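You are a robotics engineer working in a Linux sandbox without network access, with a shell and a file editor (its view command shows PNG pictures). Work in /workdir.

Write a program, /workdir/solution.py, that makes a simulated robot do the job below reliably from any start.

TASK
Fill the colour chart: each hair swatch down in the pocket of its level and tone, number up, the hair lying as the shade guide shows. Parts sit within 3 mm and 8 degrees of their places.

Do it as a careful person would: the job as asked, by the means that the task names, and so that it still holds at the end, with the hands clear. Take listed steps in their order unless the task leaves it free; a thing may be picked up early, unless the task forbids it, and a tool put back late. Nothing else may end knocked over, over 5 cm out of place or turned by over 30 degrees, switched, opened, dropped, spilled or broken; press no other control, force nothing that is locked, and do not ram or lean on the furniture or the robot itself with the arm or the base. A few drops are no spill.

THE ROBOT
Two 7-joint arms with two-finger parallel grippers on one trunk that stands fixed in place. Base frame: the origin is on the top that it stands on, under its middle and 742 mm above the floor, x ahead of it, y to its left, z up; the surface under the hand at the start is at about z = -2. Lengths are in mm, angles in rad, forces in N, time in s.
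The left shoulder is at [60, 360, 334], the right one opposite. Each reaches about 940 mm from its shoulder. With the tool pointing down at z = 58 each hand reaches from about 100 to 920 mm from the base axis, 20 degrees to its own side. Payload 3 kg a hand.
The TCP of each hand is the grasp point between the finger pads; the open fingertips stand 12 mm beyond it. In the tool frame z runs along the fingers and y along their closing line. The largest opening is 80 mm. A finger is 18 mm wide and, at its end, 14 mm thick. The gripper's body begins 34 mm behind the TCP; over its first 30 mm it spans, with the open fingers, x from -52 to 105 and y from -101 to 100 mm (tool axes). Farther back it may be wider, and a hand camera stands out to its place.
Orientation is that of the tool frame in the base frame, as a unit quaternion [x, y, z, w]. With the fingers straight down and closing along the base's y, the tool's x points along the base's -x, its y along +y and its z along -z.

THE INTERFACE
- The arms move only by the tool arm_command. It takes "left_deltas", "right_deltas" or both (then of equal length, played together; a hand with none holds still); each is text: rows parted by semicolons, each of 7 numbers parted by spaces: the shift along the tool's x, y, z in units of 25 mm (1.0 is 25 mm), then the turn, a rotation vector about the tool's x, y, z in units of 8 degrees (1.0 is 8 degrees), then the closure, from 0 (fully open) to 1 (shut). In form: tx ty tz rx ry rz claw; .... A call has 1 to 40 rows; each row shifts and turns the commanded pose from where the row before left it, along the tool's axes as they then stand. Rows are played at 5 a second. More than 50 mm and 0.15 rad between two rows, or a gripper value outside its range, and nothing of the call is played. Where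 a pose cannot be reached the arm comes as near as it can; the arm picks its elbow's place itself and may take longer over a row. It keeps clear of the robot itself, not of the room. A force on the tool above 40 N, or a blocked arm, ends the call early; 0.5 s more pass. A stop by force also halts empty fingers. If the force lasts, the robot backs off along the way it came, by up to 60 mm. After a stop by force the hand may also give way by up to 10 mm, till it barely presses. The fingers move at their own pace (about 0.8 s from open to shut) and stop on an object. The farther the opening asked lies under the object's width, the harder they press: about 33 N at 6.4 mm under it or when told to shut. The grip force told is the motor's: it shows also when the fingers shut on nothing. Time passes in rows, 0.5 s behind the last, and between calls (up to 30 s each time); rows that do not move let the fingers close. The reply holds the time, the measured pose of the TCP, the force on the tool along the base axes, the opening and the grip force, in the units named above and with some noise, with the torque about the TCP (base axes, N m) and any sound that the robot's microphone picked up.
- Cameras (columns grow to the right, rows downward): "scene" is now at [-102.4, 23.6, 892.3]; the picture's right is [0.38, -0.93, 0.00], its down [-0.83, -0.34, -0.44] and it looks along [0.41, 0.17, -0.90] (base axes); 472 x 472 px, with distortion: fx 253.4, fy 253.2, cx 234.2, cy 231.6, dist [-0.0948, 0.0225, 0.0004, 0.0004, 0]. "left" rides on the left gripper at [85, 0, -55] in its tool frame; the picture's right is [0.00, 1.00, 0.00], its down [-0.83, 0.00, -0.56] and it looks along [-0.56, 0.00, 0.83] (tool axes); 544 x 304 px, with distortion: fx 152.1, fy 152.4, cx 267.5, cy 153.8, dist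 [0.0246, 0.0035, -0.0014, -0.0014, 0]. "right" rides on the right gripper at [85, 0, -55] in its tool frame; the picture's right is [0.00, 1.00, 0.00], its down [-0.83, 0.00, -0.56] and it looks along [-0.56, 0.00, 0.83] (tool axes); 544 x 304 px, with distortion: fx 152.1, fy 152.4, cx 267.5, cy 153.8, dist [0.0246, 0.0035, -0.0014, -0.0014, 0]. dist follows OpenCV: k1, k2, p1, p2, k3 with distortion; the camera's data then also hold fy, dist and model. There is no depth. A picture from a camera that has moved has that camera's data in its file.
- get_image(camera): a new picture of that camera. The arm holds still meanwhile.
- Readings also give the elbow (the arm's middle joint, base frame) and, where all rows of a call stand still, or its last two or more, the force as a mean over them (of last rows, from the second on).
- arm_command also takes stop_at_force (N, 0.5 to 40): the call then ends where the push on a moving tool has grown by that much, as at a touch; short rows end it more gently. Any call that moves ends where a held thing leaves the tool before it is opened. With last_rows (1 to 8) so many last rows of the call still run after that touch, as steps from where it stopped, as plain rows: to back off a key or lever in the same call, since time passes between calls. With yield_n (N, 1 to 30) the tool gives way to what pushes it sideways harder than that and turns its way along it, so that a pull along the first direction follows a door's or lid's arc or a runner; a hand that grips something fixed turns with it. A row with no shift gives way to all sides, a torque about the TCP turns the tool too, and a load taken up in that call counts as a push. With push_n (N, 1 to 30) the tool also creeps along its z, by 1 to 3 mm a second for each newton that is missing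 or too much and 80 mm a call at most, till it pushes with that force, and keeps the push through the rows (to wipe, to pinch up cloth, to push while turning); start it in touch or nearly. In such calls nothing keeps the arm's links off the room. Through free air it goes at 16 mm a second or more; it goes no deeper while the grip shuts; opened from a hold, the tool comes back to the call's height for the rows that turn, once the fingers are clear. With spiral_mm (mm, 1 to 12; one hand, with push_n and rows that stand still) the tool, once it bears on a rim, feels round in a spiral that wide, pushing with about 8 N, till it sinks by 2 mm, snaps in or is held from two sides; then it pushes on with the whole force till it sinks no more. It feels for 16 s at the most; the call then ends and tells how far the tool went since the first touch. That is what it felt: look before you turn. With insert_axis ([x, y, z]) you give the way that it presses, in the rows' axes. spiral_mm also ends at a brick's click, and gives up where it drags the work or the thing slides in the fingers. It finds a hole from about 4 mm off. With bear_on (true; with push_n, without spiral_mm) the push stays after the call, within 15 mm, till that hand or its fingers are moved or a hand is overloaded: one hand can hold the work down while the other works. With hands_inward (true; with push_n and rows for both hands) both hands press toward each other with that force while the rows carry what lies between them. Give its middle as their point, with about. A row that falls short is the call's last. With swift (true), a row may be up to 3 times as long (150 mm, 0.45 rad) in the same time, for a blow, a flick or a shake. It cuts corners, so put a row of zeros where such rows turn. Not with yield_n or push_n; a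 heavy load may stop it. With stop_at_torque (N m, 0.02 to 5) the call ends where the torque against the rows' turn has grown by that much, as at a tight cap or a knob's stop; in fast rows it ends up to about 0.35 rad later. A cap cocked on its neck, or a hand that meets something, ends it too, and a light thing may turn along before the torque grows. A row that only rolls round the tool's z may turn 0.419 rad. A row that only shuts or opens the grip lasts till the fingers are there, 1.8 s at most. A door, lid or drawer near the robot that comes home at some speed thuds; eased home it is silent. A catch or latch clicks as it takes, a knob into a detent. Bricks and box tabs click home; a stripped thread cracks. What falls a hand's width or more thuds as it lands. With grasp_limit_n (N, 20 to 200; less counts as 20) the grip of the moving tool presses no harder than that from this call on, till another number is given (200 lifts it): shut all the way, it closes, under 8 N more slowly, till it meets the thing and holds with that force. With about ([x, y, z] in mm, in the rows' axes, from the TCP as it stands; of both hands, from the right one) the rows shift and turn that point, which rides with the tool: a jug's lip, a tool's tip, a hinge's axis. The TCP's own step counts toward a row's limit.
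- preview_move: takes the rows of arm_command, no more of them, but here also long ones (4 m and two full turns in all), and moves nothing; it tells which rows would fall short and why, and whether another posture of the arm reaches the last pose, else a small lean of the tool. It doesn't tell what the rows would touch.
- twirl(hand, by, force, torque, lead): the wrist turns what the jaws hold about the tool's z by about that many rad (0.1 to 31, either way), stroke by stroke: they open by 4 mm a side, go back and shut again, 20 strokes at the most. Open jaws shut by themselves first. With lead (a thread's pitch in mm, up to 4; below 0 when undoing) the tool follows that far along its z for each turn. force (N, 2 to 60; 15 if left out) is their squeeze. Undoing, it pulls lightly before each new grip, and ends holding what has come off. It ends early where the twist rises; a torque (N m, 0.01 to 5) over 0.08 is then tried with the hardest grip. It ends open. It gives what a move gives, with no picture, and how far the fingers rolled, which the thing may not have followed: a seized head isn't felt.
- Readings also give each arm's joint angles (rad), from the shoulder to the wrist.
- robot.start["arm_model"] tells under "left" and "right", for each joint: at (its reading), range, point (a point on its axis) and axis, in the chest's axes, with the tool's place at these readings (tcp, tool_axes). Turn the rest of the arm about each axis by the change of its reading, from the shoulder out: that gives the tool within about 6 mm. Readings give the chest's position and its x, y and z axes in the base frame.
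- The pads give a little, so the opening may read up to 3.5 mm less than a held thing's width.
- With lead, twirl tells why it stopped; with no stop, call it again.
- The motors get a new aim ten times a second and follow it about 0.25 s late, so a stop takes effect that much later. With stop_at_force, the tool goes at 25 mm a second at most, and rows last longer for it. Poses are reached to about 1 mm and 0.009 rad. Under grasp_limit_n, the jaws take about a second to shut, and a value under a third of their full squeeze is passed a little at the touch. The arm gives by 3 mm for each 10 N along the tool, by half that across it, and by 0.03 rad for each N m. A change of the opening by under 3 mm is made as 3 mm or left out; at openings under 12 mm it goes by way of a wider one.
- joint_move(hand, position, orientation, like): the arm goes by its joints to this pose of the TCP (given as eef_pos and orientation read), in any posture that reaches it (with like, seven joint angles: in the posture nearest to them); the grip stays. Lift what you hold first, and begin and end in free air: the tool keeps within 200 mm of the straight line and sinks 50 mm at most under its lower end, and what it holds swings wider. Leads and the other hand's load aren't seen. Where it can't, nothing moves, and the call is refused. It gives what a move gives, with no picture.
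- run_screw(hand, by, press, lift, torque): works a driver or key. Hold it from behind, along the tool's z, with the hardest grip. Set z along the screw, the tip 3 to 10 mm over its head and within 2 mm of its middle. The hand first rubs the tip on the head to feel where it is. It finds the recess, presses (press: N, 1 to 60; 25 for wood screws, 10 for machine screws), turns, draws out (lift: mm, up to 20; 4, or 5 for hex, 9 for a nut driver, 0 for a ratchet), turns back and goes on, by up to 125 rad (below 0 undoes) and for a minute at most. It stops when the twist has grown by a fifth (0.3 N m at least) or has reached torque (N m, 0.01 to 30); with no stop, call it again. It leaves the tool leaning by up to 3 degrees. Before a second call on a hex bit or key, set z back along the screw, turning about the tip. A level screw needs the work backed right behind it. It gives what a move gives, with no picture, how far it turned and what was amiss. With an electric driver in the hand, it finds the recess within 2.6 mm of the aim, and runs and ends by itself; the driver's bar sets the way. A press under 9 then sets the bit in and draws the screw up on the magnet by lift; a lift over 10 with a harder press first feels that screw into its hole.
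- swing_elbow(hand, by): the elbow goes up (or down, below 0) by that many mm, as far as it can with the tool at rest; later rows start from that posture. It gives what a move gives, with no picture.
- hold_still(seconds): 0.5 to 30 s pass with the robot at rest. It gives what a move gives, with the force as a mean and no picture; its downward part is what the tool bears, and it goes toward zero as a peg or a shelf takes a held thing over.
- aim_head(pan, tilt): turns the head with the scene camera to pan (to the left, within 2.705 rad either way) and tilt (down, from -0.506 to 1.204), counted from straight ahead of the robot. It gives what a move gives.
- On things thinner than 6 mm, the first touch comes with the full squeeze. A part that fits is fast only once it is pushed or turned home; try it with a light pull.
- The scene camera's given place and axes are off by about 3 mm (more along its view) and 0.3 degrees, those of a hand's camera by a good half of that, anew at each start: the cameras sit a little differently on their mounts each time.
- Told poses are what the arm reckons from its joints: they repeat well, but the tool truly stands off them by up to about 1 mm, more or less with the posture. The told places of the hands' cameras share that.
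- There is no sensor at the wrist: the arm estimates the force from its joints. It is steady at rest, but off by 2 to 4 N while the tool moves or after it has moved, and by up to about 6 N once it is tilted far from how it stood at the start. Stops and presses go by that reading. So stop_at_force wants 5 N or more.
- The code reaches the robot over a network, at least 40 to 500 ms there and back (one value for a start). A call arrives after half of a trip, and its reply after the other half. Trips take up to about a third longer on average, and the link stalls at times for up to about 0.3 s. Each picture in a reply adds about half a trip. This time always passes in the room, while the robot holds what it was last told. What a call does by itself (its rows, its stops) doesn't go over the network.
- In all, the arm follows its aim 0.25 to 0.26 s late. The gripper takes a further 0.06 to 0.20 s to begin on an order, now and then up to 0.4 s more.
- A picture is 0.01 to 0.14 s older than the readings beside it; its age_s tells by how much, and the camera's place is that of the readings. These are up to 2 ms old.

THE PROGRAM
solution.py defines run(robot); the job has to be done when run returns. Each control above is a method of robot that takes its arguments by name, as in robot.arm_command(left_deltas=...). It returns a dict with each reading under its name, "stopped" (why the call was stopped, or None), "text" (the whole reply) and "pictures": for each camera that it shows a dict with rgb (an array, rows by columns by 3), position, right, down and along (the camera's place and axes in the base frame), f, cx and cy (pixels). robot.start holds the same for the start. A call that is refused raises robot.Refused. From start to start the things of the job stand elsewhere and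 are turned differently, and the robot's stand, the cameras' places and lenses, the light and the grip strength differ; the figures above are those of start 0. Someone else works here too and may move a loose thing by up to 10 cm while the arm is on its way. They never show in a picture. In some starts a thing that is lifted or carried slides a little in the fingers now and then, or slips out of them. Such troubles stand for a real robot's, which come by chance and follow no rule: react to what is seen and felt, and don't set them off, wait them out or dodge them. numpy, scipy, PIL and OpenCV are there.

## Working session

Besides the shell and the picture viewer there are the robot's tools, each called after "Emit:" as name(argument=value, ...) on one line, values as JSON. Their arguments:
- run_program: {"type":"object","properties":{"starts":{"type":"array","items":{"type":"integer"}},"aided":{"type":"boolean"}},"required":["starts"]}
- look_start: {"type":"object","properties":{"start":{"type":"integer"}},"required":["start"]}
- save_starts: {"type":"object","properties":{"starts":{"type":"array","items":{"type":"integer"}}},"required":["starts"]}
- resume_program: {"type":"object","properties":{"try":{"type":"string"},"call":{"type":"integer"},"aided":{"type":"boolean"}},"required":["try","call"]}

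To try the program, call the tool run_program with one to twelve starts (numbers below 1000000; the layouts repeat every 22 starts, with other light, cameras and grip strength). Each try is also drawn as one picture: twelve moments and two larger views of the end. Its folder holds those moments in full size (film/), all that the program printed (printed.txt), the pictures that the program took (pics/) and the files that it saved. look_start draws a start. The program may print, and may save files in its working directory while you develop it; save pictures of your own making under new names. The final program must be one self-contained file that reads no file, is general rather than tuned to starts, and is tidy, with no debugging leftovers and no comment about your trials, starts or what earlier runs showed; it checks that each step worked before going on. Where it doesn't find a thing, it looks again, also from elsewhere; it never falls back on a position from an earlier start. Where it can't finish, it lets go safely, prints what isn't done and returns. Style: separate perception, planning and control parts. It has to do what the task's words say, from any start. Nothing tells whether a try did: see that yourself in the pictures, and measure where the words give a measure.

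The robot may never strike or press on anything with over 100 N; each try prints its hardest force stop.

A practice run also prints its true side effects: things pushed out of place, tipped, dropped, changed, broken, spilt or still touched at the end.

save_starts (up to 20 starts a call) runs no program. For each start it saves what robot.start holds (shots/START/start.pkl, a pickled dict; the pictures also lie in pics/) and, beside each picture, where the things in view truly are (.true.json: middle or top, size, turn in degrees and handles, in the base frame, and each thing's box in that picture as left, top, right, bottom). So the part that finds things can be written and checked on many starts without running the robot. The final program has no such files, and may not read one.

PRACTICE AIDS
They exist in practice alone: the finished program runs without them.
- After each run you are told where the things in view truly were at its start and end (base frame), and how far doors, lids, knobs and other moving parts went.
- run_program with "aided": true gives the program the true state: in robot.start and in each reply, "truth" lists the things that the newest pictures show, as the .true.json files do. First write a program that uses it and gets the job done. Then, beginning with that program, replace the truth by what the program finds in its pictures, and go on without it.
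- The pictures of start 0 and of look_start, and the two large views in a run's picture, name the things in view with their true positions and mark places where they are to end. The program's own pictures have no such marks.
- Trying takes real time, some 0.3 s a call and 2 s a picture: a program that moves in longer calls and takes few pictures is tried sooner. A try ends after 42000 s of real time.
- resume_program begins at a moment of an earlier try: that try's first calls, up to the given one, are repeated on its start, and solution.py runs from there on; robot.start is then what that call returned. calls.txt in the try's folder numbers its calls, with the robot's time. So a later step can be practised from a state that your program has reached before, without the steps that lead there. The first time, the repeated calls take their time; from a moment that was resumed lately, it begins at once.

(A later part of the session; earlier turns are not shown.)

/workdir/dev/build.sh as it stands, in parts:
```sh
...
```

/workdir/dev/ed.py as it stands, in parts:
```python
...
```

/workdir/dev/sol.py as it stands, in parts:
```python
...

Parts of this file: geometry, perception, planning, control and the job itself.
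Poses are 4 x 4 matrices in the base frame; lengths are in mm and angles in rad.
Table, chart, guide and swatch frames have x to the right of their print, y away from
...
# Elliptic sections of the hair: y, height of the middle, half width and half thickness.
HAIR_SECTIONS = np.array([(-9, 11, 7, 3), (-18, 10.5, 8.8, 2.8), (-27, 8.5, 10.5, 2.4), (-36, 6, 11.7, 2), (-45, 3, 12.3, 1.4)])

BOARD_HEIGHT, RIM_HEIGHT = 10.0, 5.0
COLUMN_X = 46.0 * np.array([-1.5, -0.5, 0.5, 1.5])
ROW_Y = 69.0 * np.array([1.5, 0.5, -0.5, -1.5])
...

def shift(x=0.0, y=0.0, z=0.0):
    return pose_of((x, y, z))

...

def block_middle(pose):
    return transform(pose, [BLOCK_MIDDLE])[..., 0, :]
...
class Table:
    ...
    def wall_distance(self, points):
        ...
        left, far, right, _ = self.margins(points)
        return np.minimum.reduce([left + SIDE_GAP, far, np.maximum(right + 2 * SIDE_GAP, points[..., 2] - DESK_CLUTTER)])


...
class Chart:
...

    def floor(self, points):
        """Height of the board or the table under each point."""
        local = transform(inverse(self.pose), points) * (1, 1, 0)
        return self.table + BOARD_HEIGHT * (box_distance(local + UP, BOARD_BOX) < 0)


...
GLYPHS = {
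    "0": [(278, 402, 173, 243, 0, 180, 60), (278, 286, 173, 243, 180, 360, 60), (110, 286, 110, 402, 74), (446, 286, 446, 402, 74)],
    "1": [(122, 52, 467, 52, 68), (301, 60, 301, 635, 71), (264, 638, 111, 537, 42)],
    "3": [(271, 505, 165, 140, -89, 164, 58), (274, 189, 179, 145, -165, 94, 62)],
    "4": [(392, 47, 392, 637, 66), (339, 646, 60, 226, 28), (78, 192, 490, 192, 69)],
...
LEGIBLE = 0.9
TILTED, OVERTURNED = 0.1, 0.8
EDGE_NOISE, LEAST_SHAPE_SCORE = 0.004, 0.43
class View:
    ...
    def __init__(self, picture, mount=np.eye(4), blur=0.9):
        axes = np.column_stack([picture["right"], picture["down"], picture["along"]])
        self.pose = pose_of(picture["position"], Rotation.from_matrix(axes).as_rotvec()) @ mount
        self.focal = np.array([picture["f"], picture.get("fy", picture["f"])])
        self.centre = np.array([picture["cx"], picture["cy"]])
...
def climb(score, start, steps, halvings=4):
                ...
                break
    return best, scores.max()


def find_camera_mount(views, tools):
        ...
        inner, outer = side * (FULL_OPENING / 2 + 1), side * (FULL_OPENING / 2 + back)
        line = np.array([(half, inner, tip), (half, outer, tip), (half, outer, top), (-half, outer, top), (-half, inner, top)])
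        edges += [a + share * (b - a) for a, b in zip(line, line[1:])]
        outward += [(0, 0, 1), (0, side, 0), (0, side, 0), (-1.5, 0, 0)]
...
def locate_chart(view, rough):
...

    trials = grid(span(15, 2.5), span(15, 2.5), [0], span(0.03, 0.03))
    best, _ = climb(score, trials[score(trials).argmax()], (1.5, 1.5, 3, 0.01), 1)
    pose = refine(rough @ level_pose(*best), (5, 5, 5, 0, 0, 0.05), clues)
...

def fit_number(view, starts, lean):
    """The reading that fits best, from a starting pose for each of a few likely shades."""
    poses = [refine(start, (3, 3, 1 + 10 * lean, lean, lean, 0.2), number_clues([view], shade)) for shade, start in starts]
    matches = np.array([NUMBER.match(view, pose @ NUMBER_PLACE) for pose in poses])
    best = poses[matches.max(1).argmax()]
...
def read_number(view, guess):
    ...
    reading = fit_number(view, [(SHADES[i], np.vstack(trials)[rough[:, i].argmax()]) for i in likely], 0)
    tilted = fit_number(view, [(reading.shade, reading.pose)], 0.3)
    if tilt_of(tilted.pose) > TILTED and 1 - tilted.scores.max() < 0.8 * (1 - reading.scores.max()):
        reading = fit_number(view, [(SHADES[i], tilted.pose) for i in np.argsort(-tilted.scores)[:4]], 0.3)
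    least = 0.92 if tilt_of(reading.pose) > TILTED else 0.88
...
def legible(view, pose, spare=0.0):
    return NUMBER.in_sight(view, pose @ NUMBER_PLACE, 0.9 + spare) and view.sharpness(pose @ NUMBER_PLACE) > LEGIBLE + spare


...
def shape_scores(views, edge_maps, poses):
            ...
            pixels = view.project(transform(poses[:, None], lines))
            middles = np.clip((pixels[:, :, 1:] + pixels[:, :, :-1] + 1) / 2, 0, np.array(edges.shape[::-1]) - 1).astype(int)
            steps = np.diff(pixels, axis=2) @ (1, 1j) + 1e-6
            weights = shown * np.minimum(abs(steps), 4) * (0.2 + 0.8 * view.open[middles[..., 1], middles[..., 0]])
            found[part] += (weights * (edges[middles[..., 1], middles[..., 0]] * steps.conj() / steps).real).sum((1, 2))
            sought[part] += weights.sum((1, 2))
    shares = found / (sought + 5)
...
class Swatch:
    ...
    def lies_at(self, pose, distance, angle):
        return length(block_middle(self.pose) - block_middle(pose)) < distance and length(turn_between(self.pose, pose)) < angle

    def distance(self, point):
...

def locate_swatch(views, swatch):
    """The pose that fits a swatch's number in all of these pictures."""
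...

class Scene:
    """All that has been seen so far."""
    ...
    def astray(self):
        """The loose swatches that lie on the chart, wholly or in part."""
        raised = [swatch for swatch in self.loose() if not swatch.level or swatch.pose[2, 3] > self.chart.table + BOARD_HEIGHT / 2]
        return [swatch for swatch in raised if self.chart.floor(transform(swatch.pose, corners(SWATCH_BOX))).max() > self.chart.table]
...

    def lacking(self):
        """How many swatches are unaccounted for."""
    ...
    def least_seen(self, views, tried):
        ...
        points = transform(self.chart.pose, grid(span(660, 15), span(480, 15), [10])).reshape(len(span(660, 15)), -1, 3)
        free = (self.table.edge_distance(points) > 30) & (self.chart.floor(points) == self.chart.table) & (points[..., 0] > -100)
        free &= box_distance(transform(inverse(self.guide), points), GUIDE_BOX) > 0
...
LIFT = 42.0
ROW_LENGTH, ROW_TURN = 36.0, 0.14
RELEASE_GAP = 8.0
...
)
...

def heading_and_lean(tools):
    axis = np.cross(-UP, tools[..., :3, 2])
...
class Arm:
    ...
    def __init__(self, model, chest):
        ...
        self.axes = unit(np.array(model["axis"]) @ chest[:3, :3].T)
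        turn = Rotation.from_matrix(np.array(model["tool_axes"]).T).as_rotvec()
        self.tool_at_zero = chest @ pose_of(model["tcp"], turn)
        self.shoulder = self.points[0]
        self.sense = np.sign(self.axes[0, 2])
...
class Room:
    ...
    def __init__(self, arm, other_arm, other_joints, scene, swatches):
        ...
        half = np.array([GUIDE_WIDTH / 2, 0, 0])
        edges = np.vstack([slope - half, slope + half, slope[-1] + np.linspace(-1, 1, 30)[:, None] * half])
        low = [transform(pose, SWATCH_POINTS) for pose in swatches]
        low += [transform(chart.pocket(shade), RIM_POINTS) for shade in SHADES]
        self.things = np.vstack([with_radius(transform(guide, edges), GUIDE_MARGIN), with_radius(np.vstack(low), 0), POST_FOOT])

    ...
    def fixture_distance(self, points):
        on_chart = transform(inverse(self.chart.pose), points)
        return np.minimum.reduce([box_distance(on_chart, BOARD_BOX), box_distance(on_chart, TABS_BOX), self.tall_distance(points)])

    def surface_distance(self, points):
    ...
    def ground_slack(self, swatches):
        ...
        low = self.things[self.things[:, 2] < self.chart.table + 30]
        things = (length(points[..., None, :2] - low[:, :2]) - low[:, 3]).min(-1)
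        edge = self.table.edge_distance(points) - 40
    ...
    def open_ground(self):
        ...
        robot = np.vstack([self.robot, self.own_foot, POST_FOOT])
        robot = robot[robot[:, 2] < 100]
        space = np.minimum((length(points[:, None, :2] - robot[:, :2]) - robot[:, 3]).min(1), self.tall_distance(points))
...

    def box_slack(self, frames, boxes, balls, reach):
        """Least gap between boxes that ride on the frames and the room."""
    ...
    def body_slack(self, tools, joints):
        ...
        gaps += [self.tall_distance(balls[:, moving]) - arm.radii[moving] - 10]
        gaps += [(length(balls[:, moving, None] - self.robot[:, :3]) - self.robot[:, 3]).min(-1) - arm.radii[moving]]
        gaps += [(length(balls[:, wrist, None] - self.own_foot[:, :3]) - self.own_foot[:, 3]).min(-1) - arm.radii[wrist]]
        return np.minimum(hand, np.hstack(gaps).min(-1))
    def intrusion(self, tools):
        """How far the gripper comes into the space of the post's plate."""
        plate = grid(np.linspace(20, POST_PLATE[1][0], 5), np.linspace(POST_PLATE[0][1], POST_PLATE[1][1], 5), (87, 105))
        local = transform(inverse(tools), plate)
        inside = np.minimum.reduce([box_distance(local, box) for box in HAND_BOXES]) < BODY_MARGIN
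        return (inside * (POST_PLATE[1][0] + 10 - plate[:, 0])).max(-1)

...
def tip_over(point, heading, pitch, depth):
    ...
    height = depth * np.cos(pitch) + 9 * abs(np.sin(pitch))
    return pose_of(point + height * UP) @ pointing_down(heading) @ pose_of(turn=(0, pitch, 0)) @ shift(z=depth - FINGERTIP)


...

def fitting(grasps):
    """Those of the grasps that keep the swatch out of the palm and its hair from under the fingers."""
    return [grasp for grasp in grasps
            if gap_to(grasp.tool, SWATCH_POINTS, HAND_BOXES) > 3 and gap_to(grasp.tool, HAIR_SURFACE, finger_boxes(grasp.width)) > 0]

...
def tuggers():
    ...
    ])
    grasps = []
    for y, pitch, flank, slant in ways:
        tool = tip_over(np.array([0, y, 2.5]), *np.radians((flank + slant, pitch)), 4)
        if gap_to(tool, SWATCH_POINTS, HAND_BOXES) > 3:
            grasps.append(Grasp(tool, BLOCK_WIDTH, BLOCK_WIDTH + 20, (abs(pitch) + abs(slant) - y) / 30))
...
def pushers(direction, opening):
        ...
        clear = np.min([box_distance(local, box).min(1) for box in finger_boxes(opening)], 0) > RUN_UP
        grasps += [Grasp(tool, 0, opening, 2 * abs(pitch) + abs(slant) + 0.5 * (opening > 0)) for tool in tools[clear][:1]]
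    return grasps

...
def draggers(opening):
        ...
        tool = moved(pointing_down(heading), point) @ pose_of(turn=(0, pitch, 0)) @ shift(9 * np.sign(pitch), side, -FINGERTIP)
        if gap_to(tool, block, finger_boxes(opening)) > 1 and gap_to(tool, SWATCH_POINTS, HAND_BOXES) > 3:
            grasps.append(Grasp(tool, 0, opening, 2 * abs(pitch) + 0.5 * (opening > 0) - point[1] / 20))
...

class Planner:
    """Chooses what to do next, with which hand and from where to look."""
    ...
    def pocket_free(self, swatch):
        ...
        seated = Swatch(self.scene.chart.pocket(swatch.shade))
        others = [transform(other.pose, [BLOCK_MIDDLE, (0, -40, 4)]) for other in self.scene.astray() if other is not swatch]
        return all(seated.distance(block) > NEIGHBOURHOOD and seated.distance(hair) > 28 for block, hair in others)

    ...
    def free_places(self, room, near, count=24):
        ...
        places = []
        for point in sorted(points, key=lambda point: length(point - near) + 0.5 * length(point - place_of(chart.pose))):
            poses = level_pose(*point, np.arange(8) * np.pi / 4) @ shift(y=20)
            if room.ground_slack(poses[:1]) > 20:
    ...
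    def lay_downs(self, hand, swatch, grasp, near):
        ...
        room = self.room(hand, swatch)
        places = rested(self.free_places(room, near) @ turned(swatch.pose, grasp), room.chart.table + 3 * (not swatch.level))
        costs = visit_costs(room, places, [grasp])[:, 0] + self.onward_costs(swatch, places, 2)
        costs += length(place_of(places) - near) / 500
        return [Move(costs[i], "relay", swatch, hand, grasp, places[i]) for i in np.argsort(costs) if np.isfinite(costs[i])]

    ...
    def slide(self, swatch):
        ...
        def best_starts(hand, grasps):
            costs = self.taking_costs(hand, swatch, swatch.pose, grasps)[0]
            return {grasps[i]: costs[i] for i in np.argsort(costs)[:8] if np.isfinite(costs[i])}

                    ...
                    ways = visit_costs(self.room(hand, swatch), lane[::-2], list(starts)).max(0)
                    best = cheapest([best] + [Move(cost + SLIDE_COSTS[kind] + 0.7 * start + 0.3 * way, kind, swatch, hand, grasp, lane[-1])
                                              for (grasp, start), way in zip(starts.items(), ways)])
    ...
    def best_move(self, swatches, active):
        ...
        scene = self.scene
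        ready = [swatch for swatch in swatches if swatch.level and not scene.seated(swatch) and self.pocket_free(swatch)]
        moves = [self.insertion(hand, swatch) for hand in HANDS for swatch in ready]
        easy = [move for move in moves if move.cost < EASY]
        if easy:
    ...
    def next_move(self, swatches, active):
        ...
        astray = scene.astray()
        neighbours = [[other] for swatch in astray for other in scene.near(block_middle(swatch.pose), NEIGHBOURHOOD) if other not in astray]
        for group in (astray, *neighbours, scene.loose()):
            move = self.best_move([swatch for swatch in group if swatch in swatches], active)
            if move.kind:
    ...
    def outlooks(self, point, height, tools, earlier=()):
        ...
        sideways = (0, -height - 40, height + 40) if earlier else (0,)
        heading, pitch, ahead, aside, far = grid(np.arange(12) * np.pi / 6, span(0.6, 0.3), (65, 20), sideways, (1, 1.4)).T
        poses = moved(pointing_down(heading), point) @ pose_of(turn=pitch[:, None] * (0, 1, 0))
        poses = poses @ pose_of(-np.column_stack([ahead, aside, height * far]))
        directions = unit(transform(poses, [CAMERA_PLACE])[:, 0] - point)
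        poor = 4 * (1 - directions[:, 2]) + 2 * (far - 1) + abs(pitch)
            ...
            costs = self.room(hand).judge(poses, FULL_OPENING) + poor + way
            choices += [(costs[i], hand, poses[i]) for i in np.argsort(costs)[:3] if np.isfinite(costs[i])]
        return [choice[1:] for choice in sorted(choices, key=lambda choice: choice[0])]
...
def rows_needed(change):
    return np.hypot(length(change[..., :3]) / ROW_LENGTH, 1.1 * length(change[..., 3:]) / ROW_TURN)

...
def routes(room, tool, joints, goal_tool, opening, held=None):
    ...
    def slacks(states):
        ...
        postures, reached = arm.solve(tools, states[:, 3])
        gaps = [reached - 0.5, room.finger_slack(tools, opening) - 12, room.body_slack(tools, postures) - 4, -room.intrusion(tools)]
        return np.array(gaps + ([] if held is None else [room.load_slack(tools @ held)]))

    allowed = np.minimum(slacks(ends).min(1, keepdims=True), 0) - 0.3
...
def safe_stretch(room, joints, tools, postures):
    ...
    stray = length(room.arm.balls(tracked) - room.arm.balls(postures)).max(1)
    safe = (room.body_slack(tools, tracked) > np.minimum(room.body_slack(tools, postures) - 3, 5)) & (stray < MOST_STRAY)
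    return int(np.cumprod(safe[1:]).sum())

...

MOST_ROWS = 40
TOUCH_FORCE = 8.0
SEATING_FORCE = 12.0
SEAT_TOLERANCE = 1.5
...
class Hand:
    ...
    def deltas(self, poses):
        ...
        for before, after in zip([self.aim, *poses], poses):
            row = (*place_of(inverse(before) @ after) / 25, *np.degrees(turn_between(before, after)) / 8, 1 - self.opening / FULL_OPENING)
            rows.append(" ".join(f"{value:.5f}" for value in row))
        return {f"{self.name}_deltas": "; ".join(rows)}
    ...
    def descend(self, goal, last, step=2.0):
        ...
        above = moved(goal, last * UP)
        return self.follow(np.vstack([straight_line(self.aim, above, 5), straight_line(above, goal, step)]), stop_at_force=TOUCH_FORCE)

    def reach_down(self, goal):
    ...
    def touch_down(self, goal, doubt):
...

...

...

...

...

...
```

```bash
cd /workdir/dev; export OMP_NUM_THREADS=1; (python3 t_plan.py 20 > ../tmp/before1.txt & python3 t_cover.py 'range(0,12)' v > ../tmp/before2.txt; wait)
cat > tmp2.py <<'EOF'
from ed import edit
edit('a',
'''Parts of this file: geometry, perception, planning, control and the job itself.
''','''The head camera finds the table, the chart and the shade guide; the hand cameras read the
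chart's headings and the swatches' numbers. Each swatch is taken by its block and pressed
into its pocket, number up and the hair toward the chart's level edge, as the guide shows.
One that lies in a tight place, or has fallen over, is first slid, moved or turned.

Parts of this file: geometry, perception, planning, control and the job itself.
''',
'''HAIR_SECTIONS = np.array([(-9, 11, 7, 3), (-18, 10.5, 8.8, 2.8), (-27, 8.5, 10.5, 2.4), (-36, 6, 11.7, 2), (-45, 3, 12.3, 1.4)])
''','''HAIR_SECTIONS = np.array([
    (-9, 11, 7, 3), (-18, 10.5, 8.8, 2.8), (-27, 8.5, 10.5, 2.4), (-36, 6, 11.7, 2), (-45, 3, 12.3, 1.4),
])
''',
'''def shift(x=0.0''','''def pose_from_axes(position, axes):
    return pose_of(position, Rotation.from_matrix(np.transpose(axes)).as_rotvec())


def shift(x=0.0''',
'''def block_middle(pose):''','''def ball_distance(points, balls):
    """Signed distance of points from the nearest of some balls (x, y, z, radius) or discs (x, y, radius)."""
    return (length(points[..., None, :] - balls[:, :-1]) - balls[:, -1]).min(-1)


def block_middle(pose):''',
'''        return np.minimum.reduce([left + SIDE_GAP, far, np.maximum(right + 2 * SIDE_GAP, points[..., 2] - DESK_CLUTTER)])
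''','''        desk = np.maximum(right + 2 * SIDE_GAP, points[..., 2] - DESK_CLUTTER)
        return np.minimum.reduce([left + SIDE_GAP, far, desk])
''',
'''    def floor(self, points):
        """Height of the board or the table under each point."""
        local = transform(inverse(self.pose), points) * (1, 1, 0)
        return self.table + BOARD_HEIGHT * (box_distance(local + UP, BOARD_BOX) < 0)
''','''    def lies_under(self, points):
        local = transform(inverse(self.pose), points) * (1, 1, 0)
        return box_distance(local + UP, BOARD_BOX) < 0

    def floor(self, points):
        """Height of the board or the table under each point."""
        return self.table + BOARD_HEIGHT * self.lies_under(points)
''')
edit('b',
'''    "0": [(278, 402, 173, 243, 0, 180, 60), (278, 286, 173, 243, 180, 360, 60), (110, 286, 110, 402, 74), (446, 286, 446, 402, 74)],
''','''    "0": [(278, 402, 173, 243, 0, 180, 60), (278, 286, 173, 243, 180, 360, 60),
          (110, 286, 110, 402, 74), (446, 286, 446, 402, 74)],
''',
'''        axes = np.column_stack([picture["right"], picture["down"], picture["along"]])
        self.pose = pose_of(picture["position"], Rotation.from_matrix(axes).as_rotvec()) @ mount
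''','''        self.pose = pose_from_axes(picture["position"], [picture["right"], picture["down"], picture["along"]]) @ mount
''',
'''        line = np.array([(half, inner, tip), (half, outer, tip), (half, outer, top), (-half, outer, top), (-half, inner, top)])
''','''        front = [(half, inner, tip), (half, outer, tip), (half, outer, top)]
        line = np.array(front + [(-half, outer, top), (-half, inner, top)])
''',
'''    trials = grid(span(15, 2.5), span(15, 2.5), [0], span(0.03, 0.03))
''','''    trials = grid(span(22.5, 2.5), span(22.5, 2.5), [0], span(0.03, 0.03))
''',
'''def fit_number(view, starts, lean):
    """The reading that fits best, from a starting pose for each of a few likely shades."""
    poses = [refine(start, (3, 3, 1 + 10 * lean, lean, lean, 0.2), number_clues([view], shade)) for shade, start in starts]
''','''def locate_number(views, shade, start, lean):
    """The pose of a swatch that fits its number in all of these pictures; lean is how far it may be tilted."""
    return refine(start, (3, 3, 1 + 10 * lean, lean, lean, 0.2), number_clues(views, shade))


def fit_number(view, starts, lean):
    """The reading that fits best, from a starting pose for each of a few likely shades."""
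    poses = [locate_number([view], shade, start, lean) for shade, start in starts]
''',
('def locate_swatch(views, swatch):','class Scene:'),'',
'''    return NUMBER.in_sight(view, pose @ NUMBER_PLACE, 0.9 + spare) and view.sharpness(pose @ NUMBER_PLACE) > LEGIBLE + spare
''','''    number = pose @ NUMBER_PLACE
    return NUMBER.in_sight(view, number, 0.9 + spare) and view.sharpness(number) > LEGIBLE + spare
''',
'''            middles = np.clip((pixels[:, :, 1:] + pixels[:, :, :-1] + 1) / 2, 0, np.array(edges.shape[::-1]) - 1).astype(int)
            steps = np.diff(pixels, axis=2) @ (1, 1j) + 1e-6
            weights = shown * np.minimum(abs(steps), 4) * (0.2 + 0.8 * view.open[middles[..., 1], middles[..., 0]])
            found[part] += (weights * (edges[middles[..., 1], middles[..., 0]] * steps.conj() / steps).real).sum((1, 2))
''','''            middles = (pixels[:, :, 1:] + pixels[:, :, :-1] + 1) / 2
            columns, rows = np.moveaxis(np.clip(middles, 0, np.array(edges.shape[::-1]) - 1).astype(int), -1, 0)
            steps = np.diff(pixels, axis=2) @ (1, 1j) + 1e-6
            weights = shown * np.minimum(abs(steps), 4) * (0.2 + 0.8 * view.open[rows, columns])
            found[part] += (weights * (edges[rows, columns] * steps.conj() / steps).real).sum((1, 2))
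''',
'''        return length(block_middle(self.pose) - block_middle(pose)) < distance and length(turn_between(self.pose, pose)) < angle
''','''        apart = length(block_middle(self.pose) - block_middle(pose))
        return apart < distance and length(turn_between(self.pose, pose)) < angle
''',
('''        raised = [swatch for swatch in self.loose()''','''    def lacking(self):'''),
'''        chart = self.chart
        return [swatch for swatch in self.loose()
                if (not swatch.level or swatch.pose[2, 3] > chart.table + BOARD_HEIGHT / 2)
                and chart.lies_under(transform(swatch.pose, corners(SWATCH_BOX))).any()]

    def near(self, point, distance):
        swatches = [swatch for swatch in self.swatches if swatch.distance(point) < distance]
        return sorted(swatches, key=lambda swatch: swatch.distance(point))

''',
'''(self.chart.floor(points) == self.chart.table) & (points[..., 0] > -100)''','''~self.chart.lies_under(points) & (points[..., 0] > -100)''',
'''TILTED, OVERTURNED = 0.1, 0.8''','''TILTED, LEANING, OVERTURNED = 0.1, 0.3, 0.8''',
'''[(reading.shade, reading.pose)], 0.3)''','''[(reading.shade, reading.pose)], LEANING)''',
'''np.argsort(-tilted.scores)[:4]], 0.3)''','''np.argsort(-tilted.scores)[:4]], LEANING)''')
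edit('c',
'ROW_LENGTH, ROW_TURN = 36.0, 0.14','ROW_LENGTH, ROW_TURN = 36.0, 0.12',
'1.1 * length(change[..., 3:]) / ROW_TURN','length(change[..., 3:]) / ROW_TURN',
'''        turn = Rotation.from_matrix(np.array(model["tool_axes"]).T).as_rotvec()
        self.tool_at_zero = chest @ pose_of(model["tcp"], turn)
''','''        self.tool_at_zero = chest @ pose_from_axes(model["tcp"], model["tool_axes"])
''',
'''        edges = np.vstack([slope - half, slope + half, slope[-1] + np.linspace(-1, 1, 30)[:, None] * half])
''','''        top = slope[-1] + np.linspace(-1, 1, 30)[:, None] * half
        edges = transform(guide, np.vstack([slope - half, slope + half, top]))
''',
'with_radius(transform(guide, edges), GUIDE_MARGIN)','with_radius(edges, GUIDE_MARGIN)',
'''        return np.minimum.reduce([box_distance(on_chart, BOARD_BOX), box_distance(on_chart, TABS_BOX), self.tall_distance(points)])
''','''        chart = np.minimum(box_distance(on_chart, BOARD_BOX), box_distance(on_chart, TABS_BOX))
        return np.minimum(chart, self.tall_distance(points))
''',
'''(length(points[..., None, :2] - low[:, :2]) - low[:, 3]).min(-1)''','''ball_distance(points[..., :2], low[:, [0, 1, 3]])''',
('''        robot = robot[robot[:, 2] < 100]''','''    def box_slack('''),
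'''        discs = robot[robot[:, 2] < 100][:, [0, 1, 3]]
        space = np.minimum(ball_distance(points[:, :2], discs), self.tall_distance(points))
        bare = (self.fixture_distance(points) > 30) & ~self.chart.lies_under(points)
        return points[bare & (space > 110) & (points[:, 0] > 150)]

''',
'''(length(balls[:, moving, None] - self.robot[:, :3]) - self.robot[:, 3]).min(-1)''','''ball_distance(balls[:, moving], self.robot)''',
'''(length(balls[:, wrist, None] - self.own_foot[:, :3]) - self.own_foot[:, 3]).min(-1)''','''ball_distance(balls[:, wrist], self.own_foot)''',
'''        plate = grid(np.linspace(20, POST_PLATE[1][0], 5), np.linspace(POST_PLATE[0][1], POST_PLATE[1][1], 5), (87, 105))
''','''        (_, right, bottom), (front, left, top) = POST_PLATE
        plate = grid(np.linspace(20, front, 5), np.linspace(right, left, 5), (bottom, top))
''',
'(POST_PLATE[1][0] + 10 - plate[:, 0])','(front + 10 - plate[:, 0])',
'''    return pose_of(point + height * UP) @ pointing_down(heading) @ pose_of(turn=(0, pitch, 0)) @ shift(z=depth - FINGERTIP)
''','''    return moved(pitched(heading, pitch), point + height * UP) @ shift(z=depth - FINGERTIP)
''',
'''def heading_and_lean(tools):''','''def pitched(heading, pitch):
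    """Tool orientation with the camera side toward a heading, then turned about the closing line."""
    return pointing_down(heading) @ pose_of(turn=np.multiply.outer(pitch, (0, 1, 0)))


def heading_and_lean(tools):''',
'''def fitting(grasps):''','''def clears_palm(tool):
    return gap_to(tool, SWATCH_POINTS, HAND_BOXES) > 3


def fitting(grasps):''',
'if gap_to(grasp.tool, SWATCH_POINTS, HAND_BOXES) > 3 and','if clears_palm(grasp.tool) and',
'''        if gap_to(tool, SWATCH_POINTS, HAND_BOXES) > 3:''','''        if clears_palm(tool):''',
''' > 1 and gap_to(tool, SWATCH_POINTS, HAND_BOXES) > 3:''',''' > 1 and clears_palm(tool):''',
'''        grasps += [Grasp(tool, 0, opening, 2 * abs(pitch) + abs(slant) + 0.5 * (opening > 0)) for tool in tools[clear][:1]]
''','''        if clear.any():
            grasps.append(Grasp(tools[clear][0], 0, opening, 2 * abs(pitch) + abs(slant) + 0.5 * (opening > 0)))
''',
'''    grasps = []
    for point, side, (heading, pitch) in itertools.product(((0, -19, 13), (0, -24, 12)), finger_offsets(opening), angles):
        tool = moved(pointing_down(heading), point) @ pose_of(turn=(0, pitch, 0)) @ shift(9 * np.sign(pitch), side, -FINGERTIP)
''','''    on_hair = ((0, -19, 13), (0, -24, 12))
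    grasps = []
    for point, side, (heading, pitch) in itertools.product(on_hair, finger_offsets(opening), angles):
        tool = moved(pitched(heading, pitch), point) @ shift(9 * np.sign(pitch), side, -FINGERTIP)
''',
'''        others = [transform(other.pose, [BLOCK_MIDDLE, (0, -40, 4)]) for other in self.scene.astray() if other is not swatch]
''','''        ends = [BLOCK_MIDDLE, (0, -40, 4)]
        others = [transform(other.pose, ends) for other in self.scene.astray() if other is not swatch]
''',
'''        for point in sorted(points, key=lambda point: length(point - near) + 0.5 * length(point - place_of(chart.pose))):
''','''        for point in points[np.argsort(length(points - near) + 0.5 * length(points - place_of(chart.pose)))]:
''',
'''        places = rested(self.free_places(room, near) @ turned(swatch.pose, grasp), room.chart.table + 3 * (not swatch.level))
''','''        height = room.chart.table + (0 if swatch.level else 3)
        places = rested(self.free_places(room, near) @ turned(swatch.pose, grasp), height)
''',
'''for i in np.argsort(costs) if np.isfinite(costs[i])]''','''for i in ranked(costs)]''',
'''for i in np.argsort(costs)[:8] if np.isfinite(costs[i])}''','''for i in ranked(costs)[:8]}''',
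'''for i in np.argsort(costs)[:3] if np.isfinite(costs[i])]''','''for i in ranked(costs)[:3]]''',
'''class Planner:''','''def ranked(costs):
    """Indices of the finite costs, the least first."""
    return np.argsort(costs)[:np.isfinite(costs).sum()]


class Planner:''',
('''                    best = cheapest([best] + [Move(cost + SLIDE''','''        return best
'''),'''                    for (grasp, start), way in zip(starts.items(), ways):
                        total = cost + SLIDE_COSTS[kind] + 0.7 * start + 0.3 * way
                        best = cheapest([best, Move(total, kind, swatch, hand, grasp, lane[-1])])
''',
'''        ready = [swatch for swatch in swatches if swatch.level and not scene.seated(swatch) and self.pocket_free(swatch)]
        moves = [self.insertion(hand, swatch) for hand in HANDS for swatch in ready]
''','''        ready = [swatch for swatch in swatches if swatch.level and not scene.seated(swatch)]
        moves = [self.insertion(hand, swatch) for hand in HANDS for swatch in ready if self.pocket_free(swatch)]
''',
'''        neighbours = [[other] for swatch in astray for other in scene.near(block_middle(swatch.pose), NEIGHBOURHOOD) if other not in astray]
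''','''        neighbours = [[other] for swatch in astray
                      for other in scene.near(block_middle(swatch.pose), NEIGHBOURHOOD) if other not in astray]
''',
'''        heading, pitch, ahead, aside, far = grid(np.arange(12) * np.pi / 6, span(0.6, 0.3), (65, 20), sideways, (1, 1.4)).T
        poses = moved(pointing_down(heading), point) @ pose_of(turn=pitch[:, None] * (0, 1, 0))
        poses = poses @ pose_of(-np.column_stack([ahead, aside, height * far]))
''','''        headings = np.arange(12) * np.pi / 6
        heading, pitch, ahead, aside, far = grid(headings, span(0.6, 0.3), (65, 20), sideways, (1, 1.4)).T
        poses = moved(pitched(heading, pitch), point) @ pose_of(-np.column_stack([ahead, aside, height * far]))
''',
'''        gaps = [reached - 0.5, room.finger_slack(tools, opening) - 12, room.body_slack(tools, postures) - 4, -room.intrusion(tools)]
        return np.array(gaps + ([] if held is None else [room.load_slack(tools @ held)]))
''','''        fingers, body = room.finger_slack(tools, opening) - 12, room.body_slack(tools, postures) - 4
        load = [] if held is None else [room.load_slack(tools @ held)]
        return np.array([reached - 0.5, fingers, body, -room.intrusion(tools), *load])
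''',
'''    safe = (room.body_slack(tools, tracked) > np.minimum(room.body_slack(tools, postures) - 3, 5)) & (stray < MOST_STRAY)
''','''    least_slack = np.minimum(room.body_slack(tools, postures) - 3, 5)
    safe = (room.body_slack(tools, tracked) > least_slack) & (stray < MOST_STRAY)
''')
edit('d',
'''MOST_ROWS = 40
''','''MOST_ROWS = 40
SHIFT_UNIT, TURN_UNIT = 25.0, np.radians(8)
''',
'''            row = (*place_of(inverse(before) @ after) / 25, *np.degrees(turn_between(before, after)) / 8, 1 - self.opening / FULL_OPENING)
''','''            way, turn = place_of(inverse(before) @ after), turn_between(before, after)
            row = (*way / SHIFT_UNIT, *turn / TURN_UNIT, 1 - self.opening / FULL_OPENING)
''',
'''        return self.follow(np.vstack([straight_line(self.aim, above, 5), straight_line(above, goal, step)]), stop_at_force=TOUCH_FORCE)
''','''        poses = np.vstack([straight_line(self.aim, above, 5), straight_line(above, goal, step)])
        return self.follow(poses, stop_at_force=TOUCH_FORCE)
''',
'''        return not self.descend(moved(goal, -(doubt + 3) * UP), 2 * doubt + 4, 1.5) and abs(self.height_over(goal)) < doubt
''','''        touched = not self.descend(moved(goal, -(doubt + 3) * UP), 2 * doubt + 4, 1.5)
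        return touched and abs(self.height_over(goal)) < doubt
''',
'''                    self.readings.update(self.robot.joint_move(hand=self.name, position=position, orientation=orientation, like=like))
''','''                    reply = self.robot.joint_move(hand=self.name, position=position, orientation=orientation, like=like)
                    self.readings.update(reply)
''')
edit('e',
'''pose_of(readings["chest position"], Rotation.from_matrix(np.transpose(readings["chest axes"])).as_rotvec())''','''pose_from_axes(readings["chest position"], readings["chest axes"])''',
'''                for name in HANDS:
                    self.park(name)
''','''                for name in HANDS:
                    with contextlib.suppress(Setback):
                        self.park(name)
''',
'''        self.park()
        views = [self.picture''','''        with contextlib.suppress(Setback):
            self.park()
        views = [self.picture''',
'''            whole, partial = ([spot for spot in spots if length(spot - point) < 250] for spots in self.scene.spots(view))
            for look, spots in itertools.product((self.look_at, self.inspect), (whole, partial)):
                self.follow_up(spots, look)
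''','''            for look, spots in itertools.product((self.look_at, self.inspect), self.scene.spots(view)):
                self.follow_up([spot for spot in spots if length(spot - point) < 250], look)
''',
'locate_swatch(views, swatch)','locate_number(views, swatch.shade, swatch.pose, 0 if swatch.level else LEANING)',
('''        change = levelled(swatch.pose) @ inverse''','''    def confirm('''),
'''        pose = levelled(swatch.pose) @ inverse(levelled(planned.pose)) @ planned.pose
        if swatch.shade != planned.shade or swatch.level < planned.level or not planned.lies_at(pose, 7, 0.15):
            raise Setback(f"{swatch} isn't as it was thought to be")
        swatch.pose = pose

''',
'''            raise Setback(f"{move.swatch} didn't go into its pocket")
''','''            raise Setback(f"{move.swatch} didn't go into its pocket")
        # Swatches whose numbers don't show share one count, which begins anew with each filled pocket.
        self.handlings[None] = 0
''',
'''        except (Setback, robot.Refused) as trouble:
            print(f"Stopped: {trouble}.")
    print(f"Not in their pockets: {', '.join(job.undone())}." if job.undone() else "All swatches are in their pockets.")''',
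'''        except Exception as trouble:  # Whatever happens, the hand still lets go and clears away.
            print(f"Stopped: {trouble!r}.")
    print(f"Not in their pockets: {', '.join(job.undone())}." if job.undone() else "All swatches are in their pockets.")''')
EOF
python3 tmp2.py && ./build.sh && python3 lint.py && awk 'length>120 {print FNR": "$0}' sol.py; (python3 t_plan.py 20 > ../tmp/after1.txt & python3 t_cover.py 'range(0,12)' v > ../tmp/after2.txt; wait); diff ../tmp/before1.txt ../tmp/after1.txt; diff ../tmp/before2.txt ../tmp/after2.txt; echo done
```

```text
unused def run
long lines 0 of 2231
6c6
< L 20 moves 21 rows [936] 43s
---
> L 20 moves 21 rows [972] 40s
done
```

```bash
cd /workdir/dev; cp -r src src_v5; ./build.sh; md5sum ../solution.py; ls ../runs/021_start3; grep -n "truth\|pickle\|open(" ../solution.py | head
```

```text
f4daae22a8c422d242e590d6504539e0  ../solution.py
calls.txt
film
film.png
log.pkl
pics
printed.txt
solution.py
```

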